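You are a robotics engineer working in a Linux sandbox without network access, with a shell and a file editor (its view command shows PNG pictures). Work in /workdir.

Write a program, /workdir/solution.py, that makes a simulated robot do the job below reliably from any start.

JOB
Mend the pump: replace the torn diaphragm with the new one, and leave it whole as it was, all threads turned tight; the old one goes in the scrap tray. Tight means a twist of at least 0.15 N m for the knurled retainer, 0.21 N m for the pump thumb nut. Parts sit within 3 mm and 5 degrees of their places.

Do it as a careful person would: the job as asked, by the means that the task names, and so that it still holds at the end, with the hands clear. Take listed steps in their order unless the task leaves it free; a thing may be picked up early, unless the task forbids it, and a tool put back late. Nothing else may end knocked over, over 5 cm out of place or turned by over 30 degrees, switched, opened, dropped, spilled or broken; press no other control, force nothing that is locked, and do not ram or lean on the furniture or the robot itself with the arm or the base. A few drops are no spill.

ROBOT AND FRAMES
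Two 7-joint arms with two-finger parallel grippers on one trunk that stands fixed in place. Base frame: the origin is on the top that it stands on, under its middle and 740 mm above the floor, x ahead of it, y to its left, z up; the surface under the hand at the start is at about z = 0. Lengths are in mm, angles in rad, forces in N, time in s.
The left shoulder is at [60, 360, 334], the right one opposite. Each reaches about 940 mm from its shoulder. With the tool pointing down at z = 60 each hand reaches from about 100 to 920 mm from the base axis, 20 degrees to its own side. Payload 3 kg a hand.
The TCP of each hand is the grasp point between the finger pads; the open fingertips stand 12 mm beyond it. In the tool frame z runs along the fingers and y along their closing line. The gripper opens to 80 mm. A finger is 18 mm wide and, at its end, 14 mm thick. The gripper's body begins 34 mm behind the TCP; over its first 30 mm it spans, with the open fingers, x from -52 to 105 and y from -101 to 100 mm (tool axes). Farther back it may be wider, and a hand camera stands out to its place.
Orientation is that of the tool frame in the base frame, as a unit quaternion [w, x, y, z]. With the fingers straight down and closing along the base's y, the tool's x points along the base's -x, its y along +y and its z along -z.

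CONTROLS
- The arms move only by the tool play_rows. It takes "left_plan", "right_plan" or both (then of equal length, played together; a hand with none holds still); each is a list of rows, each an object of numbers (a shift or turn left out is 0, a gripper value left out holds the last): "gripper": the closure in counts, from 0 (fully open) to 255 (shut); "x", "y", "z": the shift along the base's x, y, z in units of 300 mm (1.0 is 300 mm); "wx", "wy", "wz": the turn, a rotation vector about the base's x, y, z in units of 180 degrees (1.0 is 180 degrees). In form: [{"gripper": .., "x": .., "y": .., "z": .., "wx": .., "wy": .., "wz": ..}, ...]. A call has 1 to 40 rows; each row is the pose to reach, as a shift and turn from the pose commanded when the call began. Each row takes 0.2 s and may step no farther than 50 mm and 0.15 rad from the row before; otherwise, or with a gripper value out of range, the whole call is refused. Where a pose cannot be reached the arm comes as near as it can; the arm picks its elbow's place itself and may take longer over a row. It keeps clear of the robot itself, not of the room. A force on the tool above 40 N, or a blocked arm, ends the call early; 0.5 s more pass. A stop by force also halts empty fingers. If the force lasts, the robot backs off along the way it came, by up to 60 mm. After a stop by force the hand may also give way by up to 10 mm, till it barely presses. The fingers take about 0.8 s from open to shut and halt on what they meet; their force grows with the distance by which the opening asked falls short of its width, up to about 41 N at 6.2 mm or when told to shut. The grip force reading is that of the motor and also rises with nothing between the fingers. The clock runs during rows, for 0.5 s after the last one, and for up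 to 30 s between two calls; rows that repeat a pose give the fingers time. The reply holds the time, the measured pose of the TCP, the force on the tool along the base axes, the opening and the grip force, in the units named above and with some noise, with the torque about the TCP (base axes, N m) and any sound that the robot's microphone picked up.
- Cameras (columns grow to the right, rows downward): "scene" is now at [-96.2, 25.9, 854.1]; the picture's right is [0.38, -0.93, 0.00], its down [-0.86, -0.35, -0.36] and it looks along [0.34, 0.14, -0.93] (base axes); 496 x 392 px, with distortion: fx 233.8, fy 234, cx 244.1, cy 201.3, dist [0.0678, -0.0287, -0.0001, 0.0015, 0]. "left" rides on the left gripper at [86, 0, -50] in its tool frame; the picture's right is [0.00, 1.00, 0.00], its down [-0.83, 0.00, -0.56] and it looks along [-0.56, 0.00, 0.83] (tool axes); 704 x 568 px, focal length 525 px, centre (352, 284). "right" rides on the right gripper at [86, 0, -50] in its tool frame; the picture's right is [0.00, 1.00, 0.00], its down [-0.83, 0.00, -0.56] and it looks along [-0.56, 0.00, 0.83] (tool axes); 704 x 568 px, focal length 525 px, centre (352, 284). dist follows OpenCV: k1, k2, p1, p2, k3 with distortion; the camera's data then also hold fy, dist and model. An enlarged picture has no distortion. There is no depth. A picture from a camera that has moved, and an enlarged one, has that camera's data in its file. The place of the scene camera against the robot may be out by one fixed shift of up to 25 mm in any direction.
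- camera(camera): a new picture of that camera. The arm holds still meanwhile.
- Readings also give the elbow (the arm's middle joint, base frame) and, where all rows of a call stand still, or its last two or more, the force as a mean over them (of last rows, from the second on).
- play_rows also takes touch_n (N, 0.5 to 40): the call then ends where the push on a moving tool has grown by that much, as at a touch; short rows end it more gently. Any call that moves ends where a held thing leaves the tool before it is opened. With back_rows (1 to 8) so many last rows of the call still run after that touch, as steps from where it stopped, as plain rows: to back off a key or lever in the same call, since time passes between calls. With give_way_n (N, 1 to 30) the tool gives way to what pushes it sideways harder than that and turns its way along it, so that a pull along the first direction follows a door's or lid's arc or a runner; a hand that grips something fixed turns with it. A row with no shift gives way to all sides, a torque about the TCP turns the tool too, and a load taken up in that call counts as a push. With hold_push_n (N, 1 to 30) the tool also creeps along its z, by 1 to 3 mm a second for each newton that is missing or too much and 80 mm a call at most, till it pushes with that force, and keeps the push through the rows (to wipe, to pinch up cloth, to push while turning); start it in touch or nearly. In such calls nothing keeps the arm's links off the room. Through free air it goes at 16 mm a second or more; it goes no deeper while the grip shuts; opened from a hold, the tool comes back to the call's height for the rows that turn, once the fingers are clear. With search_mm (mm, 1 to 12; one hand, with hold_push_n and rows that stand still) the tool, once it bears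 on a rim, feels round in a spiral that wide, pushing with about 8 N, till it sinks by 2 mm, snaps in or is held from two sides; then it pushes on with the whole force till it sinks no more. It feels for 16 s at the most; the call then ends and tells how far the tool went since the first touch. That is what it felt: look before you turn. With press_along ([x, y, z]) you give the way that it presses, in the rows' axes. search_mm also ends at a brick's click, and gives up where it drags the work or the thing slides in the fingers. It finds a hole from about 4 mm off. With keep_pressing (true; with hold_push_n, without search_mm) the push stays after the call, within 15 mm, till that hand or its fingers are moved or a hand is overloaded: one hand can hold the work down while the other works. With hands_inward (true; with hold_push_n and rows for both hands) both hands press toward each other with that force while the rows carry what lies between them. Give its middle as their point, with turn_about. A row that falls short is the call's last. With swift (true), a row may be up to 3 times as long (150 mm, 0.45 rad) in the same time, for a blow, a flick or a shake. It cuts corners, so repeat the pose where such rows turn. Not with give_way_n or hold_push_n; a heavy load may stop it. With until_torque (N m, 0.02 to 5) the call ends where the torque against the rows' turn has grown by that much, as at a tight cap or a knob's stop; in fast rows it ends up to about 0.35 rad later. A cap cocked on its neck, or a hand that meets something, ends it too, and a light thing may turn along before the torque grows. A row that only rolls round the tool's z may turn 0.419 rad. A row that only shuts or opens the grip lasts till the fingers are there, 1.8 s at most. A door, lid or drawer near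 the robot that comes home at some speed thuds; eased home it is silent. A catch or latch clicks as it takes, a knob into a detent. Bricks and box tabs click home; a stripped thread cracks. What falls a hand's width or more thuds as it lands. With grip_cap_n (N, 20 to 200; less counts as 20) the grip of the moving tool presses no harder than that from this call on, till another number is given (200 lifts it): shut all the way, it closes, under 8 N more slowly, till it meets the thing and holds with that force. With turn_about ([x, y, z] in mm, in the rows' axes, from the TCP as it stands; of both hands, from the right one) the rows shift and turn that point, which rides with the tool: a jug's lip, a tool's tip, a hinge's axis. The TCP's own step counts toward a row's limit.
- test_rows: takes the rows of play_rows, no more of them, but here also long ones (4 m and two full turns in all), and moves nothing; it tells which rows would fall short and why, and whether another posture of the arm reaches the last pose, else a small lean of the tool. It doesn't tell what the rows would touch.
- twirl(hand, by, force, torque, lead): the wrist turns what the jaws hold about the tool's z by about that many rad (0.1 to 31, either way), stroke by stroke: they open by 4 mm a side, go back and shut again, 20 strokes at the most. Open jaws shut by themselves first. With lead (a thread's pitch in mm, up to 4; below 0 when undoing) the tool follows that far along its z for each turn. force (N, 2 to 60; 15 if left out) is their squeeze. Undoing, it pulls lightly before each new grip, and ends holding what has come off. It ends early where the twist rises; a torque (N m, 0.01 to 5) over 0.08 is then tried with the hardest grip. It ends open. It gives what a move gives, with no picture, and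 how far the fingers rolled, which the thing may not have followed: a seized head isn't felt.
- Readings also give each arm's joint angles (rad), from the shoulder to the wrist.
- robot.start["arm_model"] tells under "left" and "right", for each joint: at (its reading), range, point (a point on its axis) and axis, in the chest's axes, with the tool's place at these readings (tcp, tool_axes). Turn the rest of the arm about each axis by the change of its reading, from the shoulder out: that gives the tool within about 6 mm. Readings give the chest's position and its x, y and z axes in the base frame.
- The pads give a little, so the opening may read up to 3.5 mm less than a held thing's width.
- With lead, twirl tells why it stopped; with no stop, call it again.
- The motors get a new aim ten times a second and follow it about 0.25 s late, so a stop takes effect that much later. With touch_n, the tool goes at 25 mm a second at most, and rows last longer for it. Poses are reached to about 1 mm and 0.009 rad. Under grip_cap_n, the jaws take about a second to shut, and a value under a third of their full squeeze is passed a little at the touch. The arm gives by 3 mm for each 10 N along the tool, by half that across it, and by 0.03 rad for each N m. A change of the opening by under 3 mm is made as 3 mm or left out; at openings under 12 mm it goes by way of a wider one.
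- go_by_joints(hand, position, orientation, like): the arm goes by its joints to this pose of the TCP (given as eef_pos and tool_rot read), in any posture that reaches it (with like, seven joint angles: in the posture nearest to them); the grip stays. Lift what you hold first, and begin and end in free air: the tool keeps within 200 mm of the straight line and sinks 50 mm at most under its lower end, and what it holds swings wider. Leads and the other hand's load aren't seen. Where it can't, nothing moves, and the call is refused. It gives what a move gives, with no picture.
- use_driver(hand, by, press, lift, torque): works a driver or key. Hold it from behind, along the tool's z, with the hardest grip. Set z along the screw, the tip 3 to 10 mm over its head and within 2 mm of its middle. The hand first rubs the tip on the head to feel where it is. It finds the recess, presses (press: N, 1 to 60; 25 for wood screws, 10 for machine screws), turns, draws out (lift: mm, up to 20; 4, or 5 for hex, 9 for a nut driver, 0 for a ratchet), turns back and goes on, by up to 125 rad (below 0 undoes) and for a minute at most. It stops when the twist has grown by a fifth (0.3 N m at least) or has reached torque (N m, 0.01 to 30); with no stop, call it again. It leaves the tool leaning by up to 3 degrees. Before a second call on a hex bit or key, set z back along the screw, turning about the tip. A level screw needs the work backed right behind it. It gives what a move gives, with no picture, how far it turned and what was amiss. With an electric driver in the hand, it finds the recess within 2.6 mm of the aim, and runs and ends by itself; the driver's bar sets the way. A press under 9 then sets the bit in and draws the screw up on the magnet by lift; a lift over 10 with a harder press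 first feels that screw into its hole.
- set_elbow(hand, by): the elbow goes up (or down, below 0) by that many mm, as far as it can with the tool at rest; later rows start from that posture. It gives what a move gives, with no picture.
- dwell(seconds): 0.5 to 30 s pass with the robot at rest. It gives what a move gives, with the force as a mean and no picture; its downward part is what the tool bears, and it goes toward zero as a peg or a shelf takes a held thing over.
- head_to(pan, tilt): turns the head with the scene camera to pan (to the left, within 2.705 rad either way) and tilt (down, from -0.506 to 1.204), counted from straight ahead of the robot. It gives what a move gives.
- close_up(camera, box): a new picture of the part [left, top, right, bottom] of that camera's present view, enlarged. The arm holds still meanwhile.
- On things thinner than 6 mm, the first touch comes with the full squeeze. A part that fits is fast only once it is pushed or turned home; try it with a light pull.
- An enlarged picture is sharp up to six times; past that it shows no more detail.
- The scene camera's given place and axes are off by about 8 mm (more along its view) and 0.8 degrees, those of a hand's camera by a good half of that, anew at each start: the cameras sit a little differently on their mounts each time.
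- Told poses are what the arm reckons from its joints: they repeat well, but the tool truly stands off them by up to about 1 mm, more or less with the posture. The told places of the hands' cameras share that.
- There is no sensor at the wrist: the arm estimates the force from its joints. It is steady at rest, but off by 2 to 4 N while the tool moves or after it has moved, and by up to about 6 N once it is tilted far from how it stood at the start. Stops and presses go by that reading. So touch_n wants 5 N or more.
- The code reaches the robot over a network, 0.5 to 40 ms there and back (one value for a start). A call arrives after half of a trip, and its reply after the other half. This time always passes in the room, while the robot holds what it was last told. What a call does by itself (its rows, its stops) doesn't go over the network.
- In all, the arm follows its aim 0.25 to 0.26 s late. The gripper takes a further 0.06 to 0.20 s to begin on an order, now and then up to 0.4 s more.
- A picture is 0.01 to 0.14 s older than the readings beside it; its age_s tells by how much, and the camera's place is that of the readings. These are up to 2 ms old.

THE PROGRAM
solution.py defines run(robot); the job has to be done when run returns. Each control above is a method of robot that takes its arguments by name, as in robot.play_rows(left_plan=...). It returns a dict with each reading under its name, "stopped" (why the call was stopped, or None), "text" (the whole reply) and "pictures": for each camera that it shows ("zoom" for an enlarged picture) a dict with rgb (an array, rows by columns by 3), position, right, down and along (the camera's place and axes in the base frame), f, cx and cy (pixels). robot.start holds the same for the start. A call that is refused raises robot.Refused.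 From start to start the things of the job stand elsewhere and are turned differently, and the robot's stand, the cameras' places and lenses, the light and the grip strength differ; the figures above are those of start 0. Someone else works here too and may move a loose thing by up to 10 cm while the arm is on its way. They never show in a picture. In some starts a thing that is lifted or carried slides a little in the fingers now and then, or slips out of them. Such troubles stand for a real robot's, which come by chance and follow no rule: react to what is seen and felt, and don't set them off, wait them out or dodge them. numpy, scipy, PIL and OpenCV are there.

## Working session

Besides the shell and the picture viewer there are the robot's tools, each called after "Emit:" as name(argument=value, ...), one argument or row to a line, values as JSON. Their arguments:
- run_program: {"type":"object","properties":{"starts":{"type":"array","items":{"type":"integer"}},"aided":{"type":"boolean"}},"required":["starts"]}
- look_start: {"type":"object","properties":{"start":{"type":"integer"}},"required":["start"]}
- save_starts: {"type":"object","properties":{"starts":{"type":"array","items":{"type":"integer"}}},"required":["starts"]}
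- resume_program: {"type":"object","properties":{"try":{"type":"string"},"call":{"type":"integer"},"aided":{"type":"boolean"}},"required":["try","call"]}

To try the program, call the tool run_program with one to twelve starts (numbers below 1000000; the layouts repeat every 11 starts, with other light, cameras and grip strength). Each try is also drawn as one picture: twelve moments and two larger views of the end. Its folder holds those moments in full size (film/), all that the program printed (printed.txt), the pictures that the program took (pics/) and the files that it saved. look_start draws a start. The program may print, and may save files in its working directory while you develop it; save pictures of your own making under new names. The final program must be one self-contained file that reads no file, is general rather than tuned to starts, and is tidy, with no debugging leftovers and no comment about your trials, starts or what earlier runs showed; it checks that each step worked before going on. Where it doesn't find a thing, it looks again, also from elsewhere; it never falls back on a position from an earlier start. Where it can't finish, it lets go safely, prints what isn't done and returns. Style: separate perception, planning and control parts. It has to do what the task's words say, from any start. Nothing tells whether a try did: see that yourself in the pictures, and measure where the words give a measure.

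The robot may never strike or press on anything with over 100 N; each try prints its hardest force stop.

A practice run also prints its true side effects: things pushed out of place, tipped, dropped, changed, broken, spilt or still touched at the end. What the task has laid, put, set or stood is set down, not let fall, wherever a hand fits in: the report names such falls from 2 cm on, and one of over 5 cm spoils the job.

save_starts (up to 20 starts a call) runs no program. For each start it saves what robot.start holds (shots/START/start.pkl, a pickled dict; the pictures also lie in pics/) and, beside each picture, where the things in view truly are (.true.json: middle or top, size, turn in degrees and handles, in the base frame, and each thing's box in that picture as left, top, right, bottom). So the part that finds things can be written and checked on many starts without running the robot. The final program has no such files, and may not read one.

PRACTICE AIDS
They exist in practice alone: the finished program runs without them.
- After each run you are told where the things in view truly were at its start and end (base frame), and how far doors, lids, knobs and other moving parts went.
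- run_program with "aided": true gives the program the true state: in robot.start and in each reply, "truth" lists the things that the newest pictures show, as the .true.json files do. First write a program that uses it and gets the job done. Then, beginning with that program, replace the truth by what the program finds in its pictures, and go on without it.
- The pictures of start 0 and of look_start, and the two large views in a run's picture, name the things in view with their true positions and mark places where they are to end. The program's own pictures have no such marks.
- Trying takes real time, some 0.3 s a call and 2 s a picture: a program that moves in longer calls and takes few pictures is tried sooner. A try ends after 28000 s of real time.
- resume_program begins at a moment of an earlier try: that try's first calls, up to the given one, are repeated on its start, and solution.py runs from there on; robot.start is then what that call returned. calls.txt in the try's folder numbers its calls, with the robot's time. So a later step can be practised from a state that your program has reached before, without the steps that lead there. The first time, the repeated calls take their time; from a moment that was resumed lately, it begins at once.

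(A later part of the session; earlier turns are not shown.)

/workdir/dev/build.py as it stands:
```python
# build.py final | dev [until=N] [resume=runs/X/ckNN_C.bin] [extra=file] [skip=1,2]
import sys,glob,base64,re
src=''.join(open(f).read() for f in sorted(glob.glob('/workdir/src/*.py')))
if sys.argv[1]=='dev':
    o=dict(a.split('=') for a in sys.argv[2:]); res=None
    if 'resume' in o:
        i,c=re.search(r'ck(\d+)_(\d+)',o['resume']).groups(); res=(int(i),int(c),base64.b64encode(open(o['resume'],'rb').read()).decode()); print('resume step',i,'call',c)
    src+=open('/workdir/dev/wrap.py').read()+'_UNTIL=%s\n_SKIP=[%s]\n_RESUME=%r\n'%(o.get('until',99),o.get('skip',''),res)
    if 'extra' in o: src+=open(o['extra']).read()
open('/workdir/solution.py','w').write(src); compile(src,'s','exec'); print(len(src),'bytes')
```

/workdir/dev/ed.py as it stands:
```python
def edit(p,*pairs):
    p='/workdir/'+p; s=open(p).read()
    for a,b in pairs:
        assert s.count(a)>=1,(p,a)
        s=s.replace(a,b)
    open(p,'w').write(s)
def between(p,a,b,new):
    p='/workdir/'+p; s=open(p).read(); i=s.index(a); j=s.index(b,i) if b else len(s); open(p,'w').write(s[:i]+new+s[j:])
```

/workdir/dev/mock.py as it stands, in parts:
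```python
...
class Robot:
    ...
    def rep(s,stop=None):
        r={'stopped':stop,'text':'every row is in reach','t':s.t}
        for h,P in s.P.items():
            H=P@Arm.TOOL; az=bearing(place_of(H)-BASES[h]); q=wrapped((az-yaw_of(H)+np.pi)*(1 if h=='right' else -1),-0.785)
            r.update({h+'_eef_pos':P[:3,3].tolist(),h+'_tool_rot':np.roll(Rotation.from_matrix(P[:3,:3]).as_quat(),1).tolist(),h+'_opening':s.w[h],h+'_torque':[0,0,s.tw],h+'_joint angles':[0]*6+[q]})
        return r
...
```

```bash
cd /workdir; cat src/d_plan.py; cat dev/wrap.py; cat dev/x_drop.py
```

```text
# --------------------------------------------------------------------------------------------
# Planning
# --------------------------------------------------------------------------------------------

BASES = {"left": np.array([60.0, 360.0]), "right": np.array([60.0, -360.0])}
TRAVEL = 185.0      # a hand at this height, and what it holds, passes over the pump
OVERHEAD = 335.0    # and at this one over everything
HOVER = 80.0        # from so far above, the camera looks straight at what is then gripped
PLAY = 14.0         # how much wider than a part the fingers open
WHEELING_LAG = 2.5  # by so much the pump falls short of a run
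LEANS = (-0.85, 0.48)  # so far a hand on the table may lean from its camera, and toward it
ALL_TURNS = np.pi / 8 * np.arange(-7, 9)
MAST_CLEARANCE = 85.0
ROBOT_ZONE = 170.0  # behind this x stand only the arms and the mast, which the robot itself avoids
CAMERA, CAMERA_AXIS = np.array([86.0, 0.0, 50.0]), np.array([-0.561, 0.0, -0.828])
FOREARM = np.array([(-60.0, 130.0, -30.0)])  # where it bulges, from the wrist, with x away from the base
PALM = Shape([Solid(box(-22, 22, -101, 101), 34, 150), Solid(box(-52, -22, -15, 15), 46, 150),
              Solid(box(70, 105, -25, 25), 45, 150)])


def finger_points(opening):
    return np.array([(x, side * (opening / 2 + y), z) for x in (-9, 9) for side in (1, -1)
                     for y, z in ((0, -FINGERTIP), (14, -FINGERTIP), (20, 10))])


def palm_points():
    """Points on the outside of a hand's body, of its box and camera, and of the wrist."""
    body = [(x, y, 34) for x in (-22, 22) for y in np.linspace(-101, 101, 9)]
    mounted = [(x, y, 45) for x in (-52, 70, 105) for y in (-25, 25)]
    return np.vstack([body, mounted] + [lifted(circle(52, corners=8), z) for z in (150, 240, 320)])


def hand_points(opening):
    return np.vstack([finger_points(opening), palm_points()])


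def carry_all(poses, points):
    poses = np.asarray(poses)
    return np.einsum("nij,mj->nmi", poses[:, :3, :3], points) + poses[:, None, :3, 3]


def shortfall(have, want):
    return np.maximum(0.0, np.subtract(want, have)) ** 2


def floor_gap(floor, points, taper=0.0):
    """The least gap to unknown things; with a `taper` they are taken to narrow from a hand's width up."""
    gaps = floor.gaps(points) + taper * np.maximum(points[..., 2] - 100, 0)
    return np.where(points[..., 0] > ROBOT_ZONE, gaps, np.inf).min(-1)


def table_gap(pose, opening):
    """How far a hand may still sink before it is too near the table."""
    return min(carry(pose, finger_points(opening))[:, 2].min() - 0.6, carry(pose, palm_points())[:, 2].min() - 5)


def nearness(gap):
    return 4 * shortfall(gap, 10) + 200 * shortfall(gap, 4)


def crowding(floor, things, points):
    """For each set of points, a cost for coming near unknown ground or the things."""
    return shortfall(floor_gap(floor, points), 20) + sum(nearness(thing.gaps(points).min(-1)) for thing in things)


def hovering(grip, height=HOVER):
    return grip @ frame((0, 0, height))


def grip_on_pump(pump, part):
    seat = pump.seat_of(part)
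    return at_height(seat, max(part.lowest, seat[2, 3] + part.grip))


def looking_at(place, reach, yaw=np.pi, lean=0.595):
    """The hand's pose that aims its camera at a place; at the usual lean, from straight above."""
    return leaning(level(place, 0, yaw), -lean) @ frame(-CAMERA - reach * CAMERA_AXIS)


def with_room(floor, poses):
    return [pose for pose in poses if floor.gaps(carry(pose, hand_points(80))).min() > 10]


def plan_lookouts(floor, place):
    """Poses from which to look for a thing: aimed at a place, then round about it."""
    return with_room(floor, [looking_at(place + offset, 445, yaw, lean)
                             for yaw, lean in ((np.pi, 0.595), (-1.8, 0.45), (np.pi, 0.0), (1.2, 0.2))
                             for offset in ((0, 0), (130, 60), (60, -140), (-90, 0))])


def plan_close_looks(floor, pump, base, point):
    """Poses from which to see a point from several sides, the near ones first."""
    facing = bearing(base - point[:2])
    sides = ((0, 0.595), (1.3, 0.1), (-1.3, 0.1), (0, 0.1), (2.3, 0.1), (-2.3, 0.1), (1.3, 0.595), (-1.3, 0.595))
    poses = [raised(looking_at(point, reach, facing + turn, lean), point[2])
             for reach in (290, 445) for turn, lean in sides]
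    return with_room(floor, [pose for pose in poses if pump.shows(point, carry(pose, CAMERA))])


def beside_base(base, azimuth, radius, z, lean=0.0):
    """A hand's pose by its bearing and distance from a base, with the camera on the far side."""
    return leaning(level(base + radius * heading(azimuth), z, azimuth), lean)


def plan_close_grip(base, part):
    """For a part close by a base: poses from which to see it, and the one in which to grip it."""
    azimuth, radius = bearing(place_of(part.pose) - base), distance(place_of(part.pose), base)
    lean, z = np.clip((230 - radius) / 400, 0, 0.2), part.pose[2, 3]
    outlook = beside_base(base, azimuth, radius + 55, 75, lean / 2)
    views = [turned(outlook, 0.4), turned(outlook, -0.4),
             beside_base(base, azimuth, radius + 15, 52, lean)]
    return views, beside_base(base, azimuth, radius, max(z + 5, FINGERTIP + 0.6 + 5 * lean), lean)


def wheeled(pose, turn, run):
    """Where the pump stands after a turn about its tail and a run along its length."""
    return turned(pose @ frame(Pump.TAIL), turn) @ frame((run, 0, 0) - Pump.TAIL)


def wheeling_path(pose, moves, turn_step=0.05, run_step=10.0):
    """The pump's poses along some moves, each of them a turn or a run."""
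    path = [pose]
    for turn, run in moves:
        count = int(np.ceil(max(abs(turn) / turn_step, abs(run) / run_step)))
        path += [wheeled(path[-1], turn * k / count, run * k / count) for k in range(1, count + 1)]
    return path


def plan_way_out(floor, tray, home):
    """Moves that bring the pump to where the right hand has room to turn on its nuts."""
    outline = Shape([Solid(Pump.BASE, 0, 6)]).points[::8]
    swing = lifted(circle(108, corners=24), TRAVEL)

    def cost_of_place(turn, run):
        pose = wheeled(home, turn, run)
        nuts = carry(pose, [(STUD_X, 0, 0), (-STUD_X, 0, 0)])
        return (shortfall(np.linalg.norm(nuts[:, :2] - BASES["left"], axis=1).min(), 252)
                + shortfall(np.linalg.norm(nuts, axis=1).min(), 238)
                + 1e4 * shortfall(-abs(wrapped(yaw_of(pose) + 1.35)), -0.5)
                + 0.1 * crowding(floor, [], (nuts[:, None] + swing).reshape(-1, 3))
                + 10 * abs(turn) + 0.1 * run + 30 * bool(turn or run))

    def cost_of_way(turn, run):
        path = wheeling_path(home, [(turn, 0), (0, run)], 0.15, 25.0)
        hands = carry_all(path, carry(Pump.MOTOR_GRIP, hand_points(80)))
        return np.max(crowding(floor, [tray], carry_all(path, outline)) + crowding(floor, [tray], hands))

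    places = sorted((cost_of_place(turn, run), turn, run)
                    for turn in 0.05 * np.arange(-30, 31) for run in range(0, 300, 6))
    least, moves = np.inf, []
    for cost, turn, run in places:
        if cost >= least:
            break
        cost += cost_of_way(turn, run)
        if cost < least:
            least, moves = cost, [move for move in ((turn, 0), (0, run)) if any(move)]
    return moves


def plan_way_back(pose, home):
    """Moves that bring the pump to its home: aim it, run it, turn it straight."""
    way = carry(inverse(pose), carry(home, Pump.TAIL))[:2] - Pump.TAIL[:2]
    aim = wrapped(bearing(way), period=np.pi) if abs(way[1]) > 1.0 else 0.0
    if abs(aim) > 0.3 and np.linalg.norm(way) < 20:
        return [(0, 5.0)] + plan_way_back(wheeled(pose, 0, 5.0), home)
    run = way @ heading(aim)
    return [(aim, 0), (0, run + np.clip(run, -WHEELING_LAG, WHEELING_LAG)),
            (wrapped(yaw_of(home) - yaw_of(pose) - aim), 0)]


def plan_spot(floor, things, part, shape):
    """A pose on the table with room for a shape, and for the hand that lays the part there."""
    spots = np.array([level((x, y), 0, yaw) for x in range(280, 700, 8) for y in range(-230, 0, 10)
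                      for yaw in (-1.57, -1.87, -1.27)
                      if 345 < distance((x, y), BASES["right"]) < 700])
    hand = hand_points(part.width + PLAY) + (0, 0, max(part.grip, FINGERTIP))
    body = np.vstack([shape.points[::10], shape.face[::2] * (0.7, 0.3, 0)]) * (1, 1, 0)
    cost = crowding(floor, things, carry_all(spots, np.vstack([hand, body])))
    return spots[np.argmin(cost + 0.5 * spots[:, 0, 3] + 20 * np.abs(spots[:, 0, 0]))]


def assess(floor, things, poses, opening):
    """For each pose that a hand comes down to, the least gap to anything, and a cost for coming near."""
    hands = carry_all(poses, np.vstack([hand_points(opening), palm_points() + (0, 0, HOVER)]))
    edges = np.vstack([carry(thing.pose, thing.shape.points[::5]) for thing in things])
    known = [thing.gaps(hands).min(1) for thing in things] + [PALM.gaps(carry_all(inverse(poses), edges)).min(1)]
    unknown, mast = floor_gap(floor, hands, 0.5), np.linalg.norm(hands[..., :2], axis=2).min(1)
    return np.min(known + [unknown], 0), (sum(map(nearness, known)) + shortfall(mast, MAST_CLEARANCE)
                                          + shortfall(floor_gap(floor, hands), 20) + 200 * shortfall(unknown, 0))


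def awkwardness(floor, base, pose):
    """A cost for a pose in which the arm is cramped or twisted, or its forearm lacks room."""
    outward = bearing(place_of(pose) - base)
    wrist, beyond = carry(pose, [(0, 0, 210), (0, 0, 600)])
    forearm = carry(level(wrist, wrist[2], outward), FOREARM)
    roll = wrapped(yaw_of(pose) - outward - np.sign(base[1]) * 2.35)
    return (shortfall(distance(wrist[:2], base), 310) + 4 * shortfall((beyond[:2] - base) @ heading(outward), 310)
            + 500 * shortfall(2.0, abs(roll)) + 4 * shortfall(floor_gap(floor, forearm), 40))


def rank_poses(floor, things, base, poses, opening, liking):
    """A hand's poses in the order to try them, without those that lack room which others have."""
    gaps, costs = assess(floor, things, poses, opening)
    order = np.argsort(costs + liking + [awkwardness(floor, base, pose) for pose in poses])
    return [poses[index] for index in order if gaps[index] > min(gaps.max(), 0) - 4]


def possible_grips(part):
    """The hand's poses round a part, each with a cost for the work that is left to do after it.

    The fingers close across the part's axis.  For a part that is astray the hand may also lean
    about their closing line; as a last resort it takes a small part from above as that lies.
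    """
    half, flat = part.shape.top / 2, abs(part.pose[2, 2])
    turns = (0, np.pi) if part.period or flat < 0.8 else ALL_TURNS
    slides = (0, -33, 33) if part.period and part.astray else (0,)
    leans = np.pi / 30 * np.arange(1, 4 if part.period else 31) if part.astray else []
    for turn, slide in product(turns, slides):
        middle = part.pose @ level((slide, 0), half, turn)
        cost = (600 if part.period else 20) * abs(turn) + 40 * abs(slide)
        yield hovering(middle, part.grip - half), cost
        for lean in np.r_[leans, np.negative(leans)]:
            left_over = abs(lean - np.clip(lean, *LEANS))
            yield (raised(leaning(middle, lean), flat * (part.grip - half)),
                   cost + 400 + 300 * abs(lean) + 3000 * left_over)
    if part.thread and flat < 0.95:
        for turn in ALL_TURNS:
            yield level(part.middle, part.middle[2], turn), 5000


def plan_grips(floor, things, base, part):
    """The hand's poses in which to grip a part that lies about, the best first."""
    opening, poses, liking = part.width + PLAY, [], []
    for pose, cost in possible_grips(part):
        rise = max(0.0, -table_gap(pose, opening))
        if tilt_of(pose) < -LEANS[0] and rise < 8:
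            poses.append(raised(pose, rise))
            liking.append(cost + 600 * tilt_of(pose) ** 2 + 30 * rise ** 2)
    return poses and rank_poses(floor, things, base, poses, opening, liking)


def pushing_poses(part, angle):
    """The poses of a shut hand behind a part, to push it toward an angle, each with a cost."""
    edges = carry(part.pose, part.shape.points)
    back = ((edges - part.middle)[:, :2] @ heading(angle)).min() - 19
    for aside, turn, lean, z in product((0, 13, -13) if part.period else (0, 4, -4), (np.pi / 2, -np.pi / 2),
                                        (0, 0.2, -0.2, 0.4, -0.4, -0.6), (0.7, 7)):
        pose = leaning(level(part.middle, 0, angle) @ level((back, aside), 0, turn), lean)
        pose = raised(pose, z - carry(pose, finger_points(0))[:, 2].min())
        if z < edges[:, 2].max() - 3 and table_gap(pose, 0) > 0:
            yield pose, 20 * abs(aside) + 500 * abs(lean) + 10 * z


def plan_pushes(floor, things, base, part):
    """Ways to shove a part to where it is easier to grip, the best first: the hand's pose and shift."""
    def hindrance(shift):
        grips = [level(part.middle + shift, max(part.grip, FINGERTIP), yaw + turn)
                 for turn in ((0, np.pi) if part.period else ALL_TURNS)]
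        return min(assess(floor, things, grips, part.width + PLAY)[1]
                   + [awkwardness(floor, base, grip) for grip in grips])

    yaw = yaw_of((part if part.period else things[0]).pose)
    core, worth, pushes = carry(part.pose, part.shape.core), hindrance(0) / 2 - 200, []
    for angle, run in product(yaw + ALL_TURNS[3::4] if part.period else yaw + ALL_TURNS[1::2], (50, 100, 150)):
        way = np.outer(np.linspace(0, run, 5), (*heading(angle), 0))
        left = hindrance(way[-1])
        if left < worth and all(thing.gaps(core + way[:, None]).min() > -2 for thing in things):
            for pose, cost in pushing_poses(part, angle):
                gaps, costs = assess(floor, things, [shifted(pose, shift) for shift in way], 0)
                if gaps.min() > -2:
                    cost += left + 3 * run + costs.max() + awkwardness(floor, base, pose)
                    pushes.append((cost, pose, way[-1]))
    return [push[1:] for push in sorted(pushes, key=lambda push: push[0])]


def plan_layings(floor, things, base, part, spot, hold):
    """The hand's poses that lay a held part on a spot, as upright as the hand can hold it."""
    hand = leaning(np.eye(4), np.clip(-pitch_of(hold), *LEANS))
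    x, y, _ = carry(hand @ hold, (0, 0, part.shape.top / 2))
    hand = shifted(hand, (-x, -y, -carry(hand @ hold, part.shape.points)[:, 2].min()))
    poses = [turned(spot, turn - yaw_of(hand @ hold)) @ hand for turn in ALL_TURNS]
    liking = (3000 if part.period else 20) * np.abs(ALL_TURNS)
    return rank_poses(floor, things, base, poses, part.width + PLAY, liking)


def plan_scrapping(floor, things, base, tray, hold):
    """The hand's poses that lay a held diaphragm in the tray, leaning where the arm needs it."""
    outward = bearing(place_of(tray.pose) - base)
    place = place_of(tray.pose) + 12 * heading(outward)
    choices = [(turn, lean) for turn in np.linspace(-1.6, 1.6, 9) for lean in (0, 0.12, 0.24, 0.36)]
    poses = []
    for turn, lean in choices:
        pose = leaning(level(place, 0, outward + np.pi + turn), -lean)
        fingers, palm, rim = (carry(pose, points)[:, 2].min() for points in
                              (finger_points(60), palm_points(), carry(hold, lifted(circle(26), 0))))
        poses.append(raised(pose, max(TRAY_FLOOR + 2.5 - min(fingers, rim), tray.shape.top + 3 - palm)))
    liking = [20 * abs(turn) + 300 * lean for turn, lean in choices]
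    return rank_poses(floor, things, base, poses, 60, liking)


def plan_routes(floor, path_through, start, goal):
    """Ways for a hand from one pose to another, as lists of poses, the best first."""
    if (distance(place_of(start), place_of(goal)) < 15 and start[2, 3] > goal[2, 3] - 15
            and angle_between(start, goal) < 0.2):
        return [[goal]]
    up, over = (at_height(pose, max(pose[2, 3], TRAVEL)) for pose in (start, goal))
    high_up, high_over = (at_height(pose, max(pose[2, 3], OVERHEAD)) for pose in (start, goal))
    corners = [level((x, y), TRAVEL, yaw) for x in (240, 290) for y in (-140, -90, -40, 40)
               for yaw in (yaw_of(start), yaw_of(goal))]
    ways = [[], [high_up], [high_over], [high_up, high_over]]
    ways += [[corner] for corner in corners]
    ways += [[corner, at_height(corner, OVERHEAD)] for corner in corners if goal[2, 3] > 300]
    ways += [[at_height(corner, OVERHEAD), corner] for corner in corners if start[2, 3] > 300]
    hand = hand_points(80)

    def cost(way):
        path = np.array(path_through([up] + way + [over], 30.0, 0.3))
        path = path[path[:, 2, 3] > TRAVEL - 1]
        length = np.linalg.norm(np.diff(path[:, :3, 3], axis=0), axis=1).sum()
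        return length + 2 * crowding(floor, [], carry_all(path, hand)).max()

    return [[up] + way + [over, goal] for way in sorted(ways, key=cost)]




# ---- development wrapper ----
import pickle as _pk, zlib as _z, base64 as _b, time as _time, traceback as _tb, builtins as _bi
_LOG=open('log.txt','w'); _T=[0.0]; _N=[0]; _TRUTH={}
def _log(*a): _LOG.write('%7.1f '%_T[0]+' '.join(map(str,a))+'\n'); _LOG.flush()
def print(*a): _log('PRINT',*a)
def _ps(p): return 'None' if p is None else '[%.1f %.1f %.1f] y%.1f t%.1f'%(*p[:3,3],np.degrees(yaw_of(p)),np.degrees(tilt_of(p)))
class _Robot:
    def __init__(s,r): s.r=r; s.start=r.start; s.Refused=r.Refused
    def __getattr__(s,name):
        f=getattr(s.r,name)
        def g(**k):
            _N[0]+=1
            try: r=f(**k)
            except s.Refused as e: _log('   REFUSED',name,str(e)[:300]); raise
            _T[0]=r.get('t',_T[0])
            if _T[0]>_TMAX: raise Exception('sim time limit')
            if r.get('truth'):
                for n in {t['name'] for t in r['truth']}: _TRUTH[n]=[t for t in r['truth'] if t['name']==n]
            h=k.get('hand') or k.get('camera') or ('left' if 'left_plan' in k else 'right')
            if name=='camera': _log('   #%d camera'%_N[0],h)
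            elif name=='test_rows':
                if 'every row' not in r['text']: _log('   #%d test'%_N[0],r['text'][:170].replace('\n',' '))
            else:
                q=r[h+'_tool_rot']; P=frame(r[h+'_eef_pos'],Rotation.from_quat(np.roll(q,-1)).as_rotvec())@Arm.TOOL
                extra=[l[:160] for l in r['text'].split('\n') if not l.startswith(('left_','right_','chest','t:','head pan','stopped','stops so far')) and 'joints allow' not in l]
                _log('   #%d'%_N[0],name[:4],h[0],len(k.get(h+'_plan',[])),''.join(o[0] for o in k if o in('touch_n','until_torque')),_ps(P),'F',r[h+'_ft_force'],'Tz',r[h+'_torque'][2],'w',r[h+'_opening'],
                     (r['stopped'] or '')[:90],extra or '',r[h+'_joint angles'] if len(k.get(h+'_plan',[0]*99))>9 and not k.get('touch_n') and _JQ else '')
            return r
        return g
_JQ=True; _TMAX=2100
_NAMES={'pump':'pump body','thumb nut':'pump thumb nut','retainer':'knurled retainer','scrap tray':'pump scrap'}
def _truth(thing):
    ts=_TRUTH.get(_NAMES.get(thing.name,thing.name),[]); out=[]
    for t in ts:
        c=np.array((t.get('centre') or t.get('top'))[:2],float); y=np.radians(t['yaw'])
        if thing.name=='pump': c-=45*heading(y)
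        if thing.name=='pump head': c+=10*heading(y+np.pi/2)
        out.append((distance(c,place_of(thing.pose)),'TRUTH [%.1f %.1f %s] y%.0f t%s'%(*c,t.get('foot_top_z',[0])[0],t['yaw'],t.get('tilt'))))
    return min(out)[1] if out else ''
def _wrap(cls,name,after=None):
    f=getattr(cls,name)
    def g(s,*a,**k):
        if not after: _log(name,*[x.name for x in a if hasattr(x,'name')])
        r=f(s,*a,**k)
        if after: after(s,a,r)
        return r
    setattr(cls,name,g)
for _n in('survey','wheel','recover','review_pump','locate','take_off','pick_up','pick_up_close','park','scrap','fit','push_home','inspect','retighten','finish'): _wrap(Job,_n)
for _n in('find','expect','measure'): _wrap(Job,_n,lambda s,a,r,n=_n:_log(' '+n,a[1].name,_ps(a[1].pose),_truth(a[1]),np.round(a[0].eye.mount[:3,3],1) if n!='expect' else ''))
_wrap(Job,'see_hold',lambda s,a,r:_log(' hold',_ps(a[0].hold),'->',_ps(a[0].pose@a[0].hold),_truth(a[0].held)))
_wrap(Arm,'take',lambda s,a,r:_log(' took',_ps(s.hold)))
for _n in('undo','start','do_up'): _wrap(Spanner,_n,lambda s,a,r,n=_n:_log(' '+n,r,'turns %.2f'%s.thread.turns))
_seek_near=seek_near
def seek_near(view,thing,guess,radius=12.0):
    s=_seek_near(view,thing,guess,radius); _log('   seek_near',thing.name,'None' if not s else _ps(s.pose)+' sup %.2f n %d'%(s.support,sum(m.expected for m in s.matches))); return s
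_seek_fallen=seek_fallen
def seek_fallen(views,part,place,things):
    s=_seek_fallen(views,part,place,things); _log(' FALLEN',part.name,len(views),np.round(place),_ps(s.pose),'mid',np.round(carry(s.pose,(0,0,part.shape.top/2)),1),'sup %.2f'%s.support,'tint %.2f'%np.mean([v.coloured(part.colour,carry(s.pose,part.shape.core)) for v in views]),[(t.get('centre'),t.get('yaw'),t.get('tilt')) for t in _TRUTH.get(_NAMES.get(part.name,part.name),[])]); return s
_hints=hints
def hints(view,thing,guess,radius,allowed=None):
    h=_hints(view,thing,guess,radius,allowed)
    if allowed: _log(' HINT',_ps(h[0].pose),'%.2f'%h[0].support)
    return h
class _Pickler(_pk.Pickler):
    def persistent_id(s,o):
        if isinstance(o,_Robot): return 'robot'
        if isinstance(o,type) and globals().get(o.__name__) is o: return o.__name__
def _save(job,i):
    import io; f=io.BytesIO(); m=job.floor.map; job.floor.map=np.clip(m,-120,120).round().astype(np.int8); _Pickler(f).dump(job); job.floor.map=m
    open('ck%02d_%d.bin'%(i,_N[0]),'wb').write(_z.compress(f.getvalue()))
def _load(robot,blob):
    import io
    class U(_pk.Unpickler):
        def persistent_load(s,p): return robot if p=='robot' else globals()[p]
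    job=U(io.BytesIO(_z.decompress(_b.b64decode(blob)))).load(); job.floor.map=job.floor.map.astype(np.float32); return job
def run(robot):
    robot=_Robot(robot)
    if _RESUME: job=_load(robot,_RESUME[2]); _N[0]=_RESUME[1]
    else: job=Job(robot)
    steps=job.steps()
    try:
        for i,(name,step) in enumerate(steps):
            if _RESUME and i<_RESUME[0] or i in _SKIP: continue
            if i>=_UNTIL: break
            _log('STEP',i,name,'cpu %.0f'%_time.process_time())
            if i: _save(job,i)
            step()
        else: print('The pump is mended.')
        _EXTRA(job)
    except Lost as e: print('Giving up at',i,name,e)
    except Exception: print(_tb.format_exc()); return
    if _UNTIL>50: job.finish()
    _log('END cpu %.0f'%_time.process_time())
def _EXTRA(job): pass

# ---- drop injection (development only) ----
_DROP=[None]; _RNG=[None]; _WATCH=[None,None]; _P=0.75; _MAXDROPS=2; _COUNT={}
_take0=Arm.take
def _take(s,part):
    _take0(s,part)
    if _RNG[0] is None: _RNG[0]=np.random.default_rng(int(abs(s.robot.start['pictures']['scene']['position'][0])*1000))
    g=_RNG[0]; _DROP[0]=None
    if g.random()<_P and _COUNT.get(id(part),0)<_MAXDROPS and _WANT(s,part):
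        _DROP[0]=int(g.integers(1,7) if g.random()<0.35 else g.integers(1,26 if s.side=='right' else 60))
def _WANT(s,part): return True
Arm.take=_take
_order0=Arm._order
def _order(s,control,**k):
    rows=k.get(s.side+'_plan')
    if control.__name__=='g' and _DROP[0] is not None and rows and s.held:
        if k.get('touch_n'): _DROP[0]=None
        elif _DROP[0]<len(rows):
            n=_DROP[0]; _DROP[0]=None; rows=(rows+[rows[-1]]*3)[:n+4]; rows=[dict(r) for r in rows]
            for r in rows[n:]: r['gripper']=255*(1-(s.held.width+5)/80)
            _COUNT[id(s.held)]=_COUNT.get(id(s.held),0)+1; _WATCH[:]=[s.held,None]
            r=rows[min(n+1,len(rows)-1)]; _log('DROP',s.held.name,np.round(s.aim[:3,3]+300*np.array([r['x'],r['y'],r['z']])))
            _order0(s,control,**{s.side+'_plan':rows}); s.opening=s.held.width-8
            return 'the held thing left the tool'
        else: _DROP[0]-=len(rows)
    return _order0(s,control,**k)
Arm._order=_order
_look0=Arm.look
def _look(s):
    v=_look0(s); p=_WATCH[0]
    if p is not None:
        t=str([(t.get('centre'),t.get('yaw'),t.get('tilt'),t.get('foot_top_z')) for t in _TRUTH.get(_NAMES.get(p.name,p.name),[])])
        if t!=_WATCH[1]: _WATCH[1]=t; _log('WATCH',p.name,t)
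    return v
Arm.look=_look
_tr=Job.transfer
def _transfer(s,arm,part,deliver):
    try: _tr(s,arm,part,deliver); _log('DONE',part.name)
    except Lost as e:
        _log('LOST',part.name,e); _DROP[0]=None
        with suppress(Trouble): s.withdraw(arm)
        s.forget(part); s.pump.assemble(s.pump.without(part))
Job.transfer=_transfer
```

```bash
cd /workdir; cat src/a_geom.py src/b_parts.py; cat dev/mock.py
```

```text
"""Replace the diaphragm of the pump and put the pump together again.

Lengths are in mm, angles in rad.  A pose is a 4 x 4 matrix, in the base frame unless said
otherwise.  The file runs from geometry and the parts' shapes through perception, planning and
control to the job itself.
"""
from contextlib import suppress
from dataclasses import dataclass
from functools import partial
from itertools import chain, islice, product, repeat

import cv2
import numpy as np
from scipy.spatial.transform import Rotation


class Trouble(Exception):
    """A step did not work."""


class Unreachable(Trouble):
    """A hand has no way to a pose."""


class Lost(Exception):
    """A step is past mending."""


# --------------------------------------------------------------------------------------------
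# Geometry
# --------------------------------------------------------------------------------------------

def frame(position=(0, 0, 0), rotation=(0, 0, 0)):
    """The pose with this position and this rotation vector."""
    pose = np.eye(4)
    pose[:3, :3] = cv2.Rodrigues(np.array(rotation, float))[0]
    pose[:3, 3] = position
    return pose


def level(xy, z=0.0, yaw=0.0):
    """The pose of a thing that stands level."""
    return frame((xy[0], xy[1], z), (0, 0, yaw))


def shifted(pose, shift):
    return frame(shift) @ pose


def raised(pose, by):
    return shifted(pose, (0, 0, by))


def turned(pose, by):
    return pose @ level((0, 0), 0, by)


def leaning(pose, by):
    return pose @ frame(rotation=(0, by, 0))


def at_height(pose, z):
    return raised(pose, z - pose[2, 3])


def carry(pose, points):
    """Points given in a pose's own frame, in the frame that holds the pose."""
    return np.asarray(points, float) @ pose[:3, :3].T + pose[:3, 3]


def inverse(pose):
    return np.linalg.inv(pose)


def turn_between(start, end, near=(0, 0, 0)):
    """The rotation vector that takes one pose's axes to the other's, the nearest to a given one."""
    turn = Rotation.from_matrix(end[:3, :3] @ start[:3, :3].T).as_rotvec()
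    other_way = turn * (1 - 2 * np.pi / max(np.linalg.norm(turn), 1e-9))
    return min(turn, other_way, key=lambda vector: distance(vector, near))


def place_of(pose):
    return pose[:2, 3].copy()


def yaw_of(pose):
    return float(np.arctan2(pose[1, 0] - pose[0, 1], pose[0, 0] + pose[1, 1]))


def lean_of(pose):
    """The rotation vector that tips a level pose of the same yaw into this one."""
    return turn_between(level((0, 0), 0, yaw_of(pose)), pose)


def tilt_of(pose):
    return float(np.arccos(np.clip(pose[2, 2], -1, 1)))


def pitch_of(pose):
    """How far a pose's z axis leans toward x."""
    return float(np.arctan2(pose[0, 2], pose[2, 2]))


def angle_between(start, end):
    return float(np.linalg.norm(turn_between(start, end)))


def heading(yaw):
    return np.array([np.cos(yaw), np.sin(yaw)])


def bearing(vector):
    return float(np.arctan2(vector[1], vector[0]))


def distance(a, b):
    return float(np.linalg.norm(np.subtract(a, b)))


def wrapped(angle, around=0.0, period=2 * np.pi):
    """The equal angle that lies nearest to `around`."""
    return (angle - around + period / 2) % period - period / 2 + around


def lifted(outline, z):
    return np.c_[outline, np.full(len(outline), float(z))]


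def box(x0, x1, y0, y1):
    return np.array([(x0, y0), (x1, y0), (x1, y1), (x0, y1)], float)


def circle(radius, x=0.0, y=0.0, corners=48):
    angles = np.linspace(0, 2 * np.pi, corners, endpoint=False)
    return np.c_[x + radius * np.cos(angles), y + radius * np.sin(angles)]


def rounded(length, width, radius, facets=3):
    """A rectangle whose corners are rounded in a few facets."""
    signs = ((1, 1), (-1, 1), (-1, -1), (1, -1))
    return np.array([np.multiply(sign, (length / 2 - radius, width / 2 - radius))
                     + radius * heading((quarter + facet / facets) * np.pi / 2)
                     for quarter, sign in enumerate(signs) for facet in range(facets + 1)])


# --------------------------------------------------------------------------------------------
# The things of the job, each with its origin in the middle of its underside
# --------------------------------------------------------------------------------------------

@dataclass
class Solid:
    """An upright convex prism; without `edges` it only hides what lies behind it."""
    outline: np.ndarray
    foot: float
    top: float
    edges: bool = True

    def faces(self):
        sides = np.roll(self.outline, -1, 0) - self.outline
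        normals = np.c_[sides[:, 1], -sides[:, 0], np.zeros(len(sides))]
        normals /= np.linalg.norm(normals, axis=1)[:, None]
        limits = np.r_[(normals[:, :2] * self.outline).sum(1), self.top, -self.foot]
        return np.vstack([normals, (0, 0, 1), (0, 0, -1)]), limits

    def corners(self):
        return np.vstack([lifted(self.outline, z) for z in (self.foot, self.top)])

    def gaps(self, points):
        """How far the points lie outside, at the least."""
        normals, limits = self.faces()
        return (points @ normals.T - limits).max(-1)

    def hides(self, points, eye):
        """Which points cannot be seen from the eye because this solid is in between."""
        normals, limits = self.faces()
        room = limits - 0.15 - points @ normals.T
        speed = (eye - points) @ normals.T
        when = room / np.where(np.abs(speed) < 1e-9, 1e-9, speed)
        enters = np.where(speed < 0, when, 0).max(1)
        leaves = np.where(speed >= 0, when, 1).min(1)
        return enters < leaves


class Shape:
    """Solids, and flat outlines on them, sampled as points along their edges.

    The top of the first solid is the face by whose outline and colour the shape is known.
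    """

    def __init__(self, solids, marks=()):
        self.solids, self.marks = list(solids), list(marks)
        lines = [(solid.outline, z) for solid in self.solids if solid.edges
                 for z in (solid.top, solid.foot)] + self.marks
        samples = [self._sample(outline, z) for outline, z in lines]
        self.points, self.tangents = (np.vstack(part) for part in zip(*samples))
        self.top = self.solids[0].top
        rim = samples[0][0]
        self.face = (0.8 * rim + 0.2 * rim.mean(0))[::max(1, len(rim) // 24)]
        self.core = self.face - (0, 0, (self.top - self.solids[0].foot) / 2)

    @staticmethod
    def _sample(outline, z, spacing=2.0):
        sides = np.roll(outline, -1, 0) - outline
        lengths = np.linalg.norm(sides, axis=1)
        count = int(np.clip(lengths.sum() / spacing, 20, 160))
        along = (np.arange(count) + 0.5) * lengths.sum() / count
        side = np.searchsorted(np.cumsum(lengths), along)
        tangents = sides[side] / lengths[side, None]
        points = outline[side] + tangents * (along - (np.cumsum(lengths) - lengths)[side])[:, None]
        return lifted(points, z), lifted(tangents, 0.0)

    @staticmethod
    def joined(members):
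        """One shape from several, each given with its shift and whether its edges count."""
        solids = [Solid(s.outline + shift[:2], s.foot + shift[2], s.top + shift[2], s.edges and edges)
                  for shape, shift, edges in members for s in shape.solids]
        marks = [(outline + shift[:2], z + shift[2])
                 for shape, shift, edges in members if edges for outline, z in shape.marks]
        return Shape(solids, marks)

    def shown(self, points, eye):
        return ~np.any([solid.hides(points, eye) for solid in self.solids], axis=0)

    def gaps(self, points):
        return np.min([solid.gaps(points) for solid in self.solids], axis=0)


# Colours as ranges of log(red / green) and log(green / blue), counted from those of the table.
TABLE = ((-0.10, -0.16), (0.10, 0.16))
GREY = ((-0.40, -0.55), (-0.09, -0.12))
BEIGE = ((-0.30, -0.32), (-0.07, 0.00))
BROWN = ((-0.17, -0.30), (0.20, 0.15))
BLUE = ((-3.0, -3.0), (-0.20, -0.46))
GREEN = ((-3.0, -0.20), (-0.40, 3.0))
RED = ((0.25, -3.0), (3.0, 0.10))

STUD_X, STUD_TOP, SCREW_TOP = 44.0, 142.0, 90.0
TRAY_FLOOR, BOARD_TOP, SPARE_HEIGHT = 4.0, 8.0, 20.0
FINGERTIP = 12.0


@dataclass(eq=False)
class Thing:
    """`period` is the turn after which it looks the same: 0 if it is round.

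    A hollow thing has `walls`, which a hand has to keep clear of instead of its shape.
    """
    name: str
    shape: Shape
    colour: tuple
    period: float
    pose: np.ndarray = None
    walls: Shape = None

    def gaps(self, points):
        return (self.walls or self.shape).gaps(carry(inverse(self.pose), points))

    def holds(self, point):
        return self.shape.gaps(carry(inverse(self.pose), point)) < 0

    def shows(self, point, eye):
        """Whether a point can be seen past this thing."""
        point, eye = carry(inverse(self.pose), [point, eye])
        return (self.walls or self.shape).shown(point[None], eye)[0]


@dataclass
class Thread:
    """Of its `length` in turns, the part is screwed on by `turns`.

    `sweep` is the turn that the hand has room for, `torque` what counts as tight (N m).
    """
    pitch: float
    length: float
    turns: float
    sweep: float
    torque: float


@dataclass(eq=False)
class Part(Thing):
    """A part of the pump.

    `seat` is its pose on the pump, turned as the hand has to hold it; `pin` is the height of
    the stud or screw that it goes over; `grip` is the TCP's height over its underside, and
    `lowest` the least height of the TCP at which the hand clears the pump.  A part may be laid
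    on another one, its `stand`: that saves room, and the fingers get well round a thin part.
    It is `astray` if it lies where no hand of the robot has laid it.
    """
    width: float = 0.0
    grip: float = 0.0
    seat: np.ndarray = None
    pin: float = STUD_TOP
    lowest: float = 99.0
    reversible: bool = True
    thread: Thread = None
    stand: Thing = None
    astray: bool = False

    @property
    def middle(self):
        return carry(self.pose, (0, 0, self.shape.top / 2))


def plate(width, height, marks=()):
    holes = [circle(4.5, x) for x in (-STUD_X, STUD_X)]
    return Shape([Solid(rounded(112, width, 12), 0, height)],
                 [(outline, height) for outline in holes + list(marks)])


def ring(radius, bore, height):
    return Shape([Solid(circle(radius), 0, height)], [(circle(bore), z) for z in (0, height)])


def make_nut(x):
    shape = Shape([Solid(circle(14.2), 6, 17), Solid(circle(8), 0, 6)], [(circle(4.2), z) for z in (0, 17)])
    return Part("thumb nut", shape, GREY, 0, width=28, grip=15, reversible=False,
                seat=level((x, 0), 131, 1.5), thread=Thread(1.25, 6.4, 6.4, 3.0, 0.21))


def make_plates():
    """The plates from the top one down."""
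    block = plate(50, 20)
    barbs = [(box(x - 3.3, x + 3.3, -45, -31), 10) for x in (-17.5, 17.5)]
    block = Shape(block.solids + [Solid(box(-23, 23, -45, -25), 5, 9.5, False)], block.marks + barbs)
    gasket = plate(56, 4, [circle(12, x) for x in (-17, 17)])
    valve = plate(48, 9, [circle(8, x) for x in (-17, 17)])
    chamber = plate(56, 16, [circle(19)])
    plates = [Part("pump head", block, BLUE, 2 * np.pi, width=50, grip=14, seat=level((0, 0), 111)),
              Part("head gasket", gasket, GREEN, np.pi, width=55, grip=5, seat=level((0, 0), 107)),
              Part("valve plate", valve, BEIGE, np.pi, width=48, grip=13.3, seat=level((0, 0), 98)),
              Part("chamber plate", chamber, GREY, np.pi, width=56, grip=17, seat=level((0, 0), 82))]
    for stand, part in zip(plates, plates[1:]):
        part.stand = stand
    return plates


def make_retainer():
    return Part("retainer", ring(13.15, 3.2, 13), GREY, 0, width=26, grip=15,
                seat=level((0, 0), 82, 0.75), pin=SCREW_TOP, thread=Thread(0.8, 6.6, 6.6, 1.5, 0.15))


def make_diaphragm(name, colour, stand):
    return Part(name, ring(26, 3.6, 4), colour, 0, width=50.5, grip=7,
                seat=level((0, 0), 78, 0.62), pin=SCREW_TOP, lowest=85, stand=stand)


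def make_tray():
    sides = [box(-65, 65, a, b) for a, b in ((-65, -61), (61, 65))]
    sides += [box(a, b, -65, 65) for a, b in ((-65, -61), (61, 65))]
    walls = Shape([Solid(box(-65, 65, -65, 65), 0, TRAY_FLOOR)] + [Solid(side, 0, 35) for side in sides])
    return Thing("scrap tray", Shape([Solid(rounded(130, 130, 10), 0, 35)]), RED, np.pi / 2, walls=walls)


class Pump(Thing):
    """The pump's body with the parts that are on it; x points from the stack to the motor."""
    BASE = box(-65, 155, -55, 55)
    TAIL = np.array([-61.0, 0.0, 0.0])
    MOTOR_GRIP, MOTOR_WIDTH = level((125, 0), 38), 54.6
    NOOKS = lifted([(0, 0), (100, 45), (100, -45), (95, 0), (10, 50), (10, -50), (-75, 0)], 0)
    BODY = Shape([Solid(BASE, 0, 6),
                  Solid(box(-58, 58, -32, 32), 6, 66, False),
                  Solid(circle(22), 66, 78),
                  Solid(circle(2.5, corners=12), 78, SCREW_TOP, False)]
                 + [Solid(box(58, 146, -y, y), 38 - z, 38 + z, False) for y, z in ((27, 15), (22, 22), (15, 27))]
                 + [Solid(circle(4, x, corners=12), 66, STUD_TOP - 1, False)
                    for x in (-STUD_X, STUD_X)],
                 [(circle(3.15, x), STUD_TOP) for x in (-STUD_X, STUD_X)])

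    def __init__(self, parts):
        super().__init__("pump", self.BODY, GREY, 2 * np.pi)
        self.assemble(parts)

    def seat_of(self, part):
        return self.pose @ part.seat

    def without(self, part):
        return [other for other in self.parts if other is not part]

    def assemble(self, parts):
        self.parts = list(parts)
        plates = sorted((p for p in self.parts if p.period), key=lambda p: -p.seat[2, 3])
        rings = [part for part in self.parts if not part.period]
        self.colour = plates[0].colour if plates else (BLUE[0], GREY[1])
        members = [(part.shape, part.seat[:3, 3], part is plates[0]) for part in plates]
        members.append((self.BODY, np.zeros(3), True))
        members += [(part.shape, part.seat[:3, 3], True) for part in rings]
        self.shape = Shape.joined(members)


import glob,pickle,time,sys
exec(''.join(open(f).read() for f in sorted(glob.glob('/workdir/src/*.py'))))
W=pickle.load(open('/workdir/dev/worlds.pkl','rb')); K=int(sys.argv[1]) if len(sys.argv)>1 else 3
mount,table,PP,TP,d,T=W[K]
class Robot:
    class Refused(Exception): pass
    def __init__(s):
        s.start=pickle.load(open('/workdir/shots/%d/start.pkl'%K,'rb')); s.t=0; s.n=0
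        s.P={h:frame(s.start[h+'_eef_pos'],Rotation.from_quat(np.roll(s.start[h+'_tool_rot'],-1)).as_rotvec()) for h in('left','right')}; s.w={'left':80,'right':80}; s.tw=0
    def rep(s,stop=None):
        r={'stopped':stop,'text':'every row is in reach','t':s.t}
        for h,P in s.P.items():
            H=P@Arm.TOOL; az=bearing(place_of(H)-BASES[h]); q=wrapped((az-yaw_of(H)+np.pi)*(1 if h=='right' else -1),-0.785)
            r.update({h+'_eef_pos':P[:3,3].tolist(),h+'_tool_rot':np.roll(Rotation.from_matrix(P[:3,:3]).as_quat(),1).tolist(),h+'_opening':s.w[h],h+'_torque':[0,0,s.tw],h+'_joint angles':[0]*6+[q]})
        return r
    def play_rows(s,**k):
        h='left' if 'left_plan' in k else 'right'; rows=k[h+'_plan']; assert 1<=len(rows)<=40,len(rows); P0=prev=s.P[h]; s.n+=1
        for r in rows:
            P=np.eye(4); P[:3,3]=P0[:3,3]+300*np.array([r.get(a,0) for a in'xyz']); P[:3,:3]=cv2.Rodrigues(np.pi*np.array([r.get(a,0.) for a in('wx','wy','wz')]))[0]@P0[:3,:3]
            w=turn_between(prev,P); a=np.linalg.norm(w); dd=distance(P[:3,3],prev[:3,3]); assert dd<=50,dd
            assert a<=0.15 or (a<0.419 and np.hypot(*w[:2])<0.01 and dd<1),(w,dd)
            prev=P; s.t+=0.2
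            if 'gripper' in r: s.w[h]=80*(1-r['gripper']/255)
        s.tw=0.3 if 'until_torque' in k else 0
        s.P[h]=P; s.t+=0.5; return s.rep()
    def test_rows(s,**k): assert len(list(k.values())[0])<=40; return s.rep()
    def go_by_joints(s,hand,position,orientation,like): s.P[hand]=frame(position,Rotation.from_quat(np.roll(orientation,-1)).as_rotvec()); s.t+=2; return s.rep()
    def camera(s,camera):
        s.pics=getattr(s,'pics',0)+1; p,_=pickle.load(open(d+'/survey%s.pkl'%'AB'[s.pics%2==0],'rb')); return {'pictures':{camera:p}}
def seek_near(view,thing,guess,radius=12): return Sighting(guess,1,[])
def seek(view,thing,guess,radius,avoid=()): return Sighting(TP if thing.name=='scrap tray' else guess,1,None)
def first_sight(view,thing,guess,radius): view.eye.mount=mount; return Sighting(PP if thing.name=='pump' else level((200,490),20),1,None)
def calibrate(s,thing,h): return thing.pose
def confirm(*a): return True
def in_hand(view,p,hold): return hold
Job.find.__defaults__=((),seek)
Arm.expect_width=lambda s,w,m=0:None; Arm._check_hold=lambda s:None
def lower(s,g,touch=7):
    h=g[2,3]
    f=sys._getframe(1); n=f.f_code.co_name
    z={'descend':h,'scrap':h,'slip_on':h,'start':h+4,'push_home':h+5,'lay':f.f_locals.get('pose',np.eye(4))[2,3]}[n]
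    s.move([at_height(g,z)],2.0); return z>h
Arm.lower=lower
Arm.pulls_free=lambda s: sys._getframe(1).f_code.co_name=='undo' and sys._getframe(1).f_locals['thread'].turns<0.1
R=Robot(); job=Job(R)
for name,step in job.steps():
    t=time.time(); step(); print('%-45s t %.0f calls %d cpu %.1f'%(name,R.t,R.n,time.time()-t),np.round(job.right.aim[:3,3]))
job.finish(); print(R.t,R.pics)
```

```bash
cd /workdir; python3 - <<'E'
exec(open('dev/ed.py').read())
edit('dev/mock.py',("""        for r in rows:
""","""        if 'until_torque' in k:
            s.tq=getattr(s,'tq',0)+1
            if s.tq%8>4: s.t+=1; return s.rep('as asked: torque')
        for r in rows:
"""))
edit('dev/wrap.py',("'pick_up','pick_up_close'","'pick_up','shove','pick_up_close'"))
E
python3 dev/build.py dev && time python3 dev/mock.py 8; ls runs | tail -20; ls runs/029_start52 | head -30; grep -h PRINT runs/029_start{52,56,57,59,62}/log.txt
```

```text
95735 bytes
bring the pump within reach                   t 21 calls 8 cpu 0.8 [227. 123. 230.]
take off the thumb nut                        t 110 calls 33 cpu 1.4 [280. -90.  95.]
take off the thumb nut                        t 197 calls 57 cpu 1.4 [ 344. -160.   95.]
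take off the pump head                        t 217 calls 68 cpu 1.7 [384. -50.  94.]
take off the head gasket                      t 237 calls 79 cpu 0.1 [384. -50. 105.]
take off the valve plate                      t 258 calls 90 cpu 0.1 [384. -50. 117.]
take off the chamber plate                    t 278 calls 101 cpu 0.1 [384. -50. 130.]
take off the retainer                         t 386 calls 139 cpu 1.3 [ 408. -160.   95.]
scrap the torn diaphragm                      t 409 calls 150 cpu 0.1 [169. -80. 172.]
fetch the new diaphragm                       t 475 calls 174 cpu 0.5 [ 400. -430.  330.]
fit the new diaphragm                         t 501 calls 188 cpu 0.1 [227. 123. 165.]
fit the retainer                              t 627 calls 240 cpu 0.1 [227. 123. 179.]
fit the chamber plate                         t 656 calls 254 cpu 0.1 [227. 123. 179.]
fit the valve plate                           t 682 calls 268 cpu 0.1 [227. 123. 191.]
fit the head gasket                           t 708 calls 281 cpu 0.1 [227. 123. 192.]
fit the pump head                             t 733 calls 294 cpu 0.1 [227. 123. 205.]
fit the thumb nut                             t 844 calls 336 cpu 0.1 [222. 167. 226.]
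fit the thumb nut                             t 956 calls 378 cpu 0.1 [233.  79. 226.]
check the twist of the thumb nut              t 996 calls 400 cpu 0.0 [222. 167. 226.]
check the twist of the thumb nut              t 1037 calls 422 cpu 0.0 [233.  79. 226.]
put the pump back in its place                t 1044 calls 424 cpu 0.1 [293. 170. 400.]
1049.4000000000783 58
028_start49
028_start50
028_start51
029_start52
029_start53
029_start54
029_start55
029_start56
029_start57
029_start58
029_start59
029_start60
029_start61
029_start62
030_start52
030_start53
030_start57
030_start59
030_start62
030_start63
calls.txt
ck01_28.bin
ck02_62.bin
ck03_95.bin
ck04_113.bin
ck05_131.bin
ck06_149.bin
ck07_167.bin
ck08_214.bin
ck09_233.bin
ck10_285.bin
ck11_318.bin
ck12_423.bin
ck13_444.bin
ck14_464.bin
ck15_486.bin
ck16_510.bin
ck17_702.bin
ck18_752.bin
ck19_773.bin
ck20_805.bin
film
film.png
log.txt
pics
printed.txt
solution.py
 1268.7 PRINT Trouble: the thumb nut does not get tight.
 1773.5 PRINT The pump is mended.
 1396.9 PRINT The pump is mended.
  954.6 PRINT Trouble: the retainer does not get tight.
 2029.9 PRINT The pump is mended.
 1337.5 PRINT Trouble: the right arm did not get there: stopped in row 4 (right hand): the force on the tool passed its limit at 40 N (the readings are from after the stop); the commanded pose is now the measured one.
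 1731.5 PRINT Trouble: the thumb nut does not get tight.
 1901.2 PRINT Trouble: the pump is not as expected.
 2042.0 PRINT The pump is mended.
  950.1 PRINT Trouble: the retainer does not get tight.
 1156.9 PRINT Trouble: the retainer does not come off.
 1461.0 PRINT Trouble: the retainer does not get tight.
 2341.4 PRINT Trouble: the right arm did not get there: stopped in row 2 (right hand): the force on the tool passed its limit at 40 N (the readings are from after the stop); the commanded pose is now the measured one.
 2824.3 PRINT The pump is mended.
real	0m8.775s
user	0m7.871s
sys	0m1.079s
```

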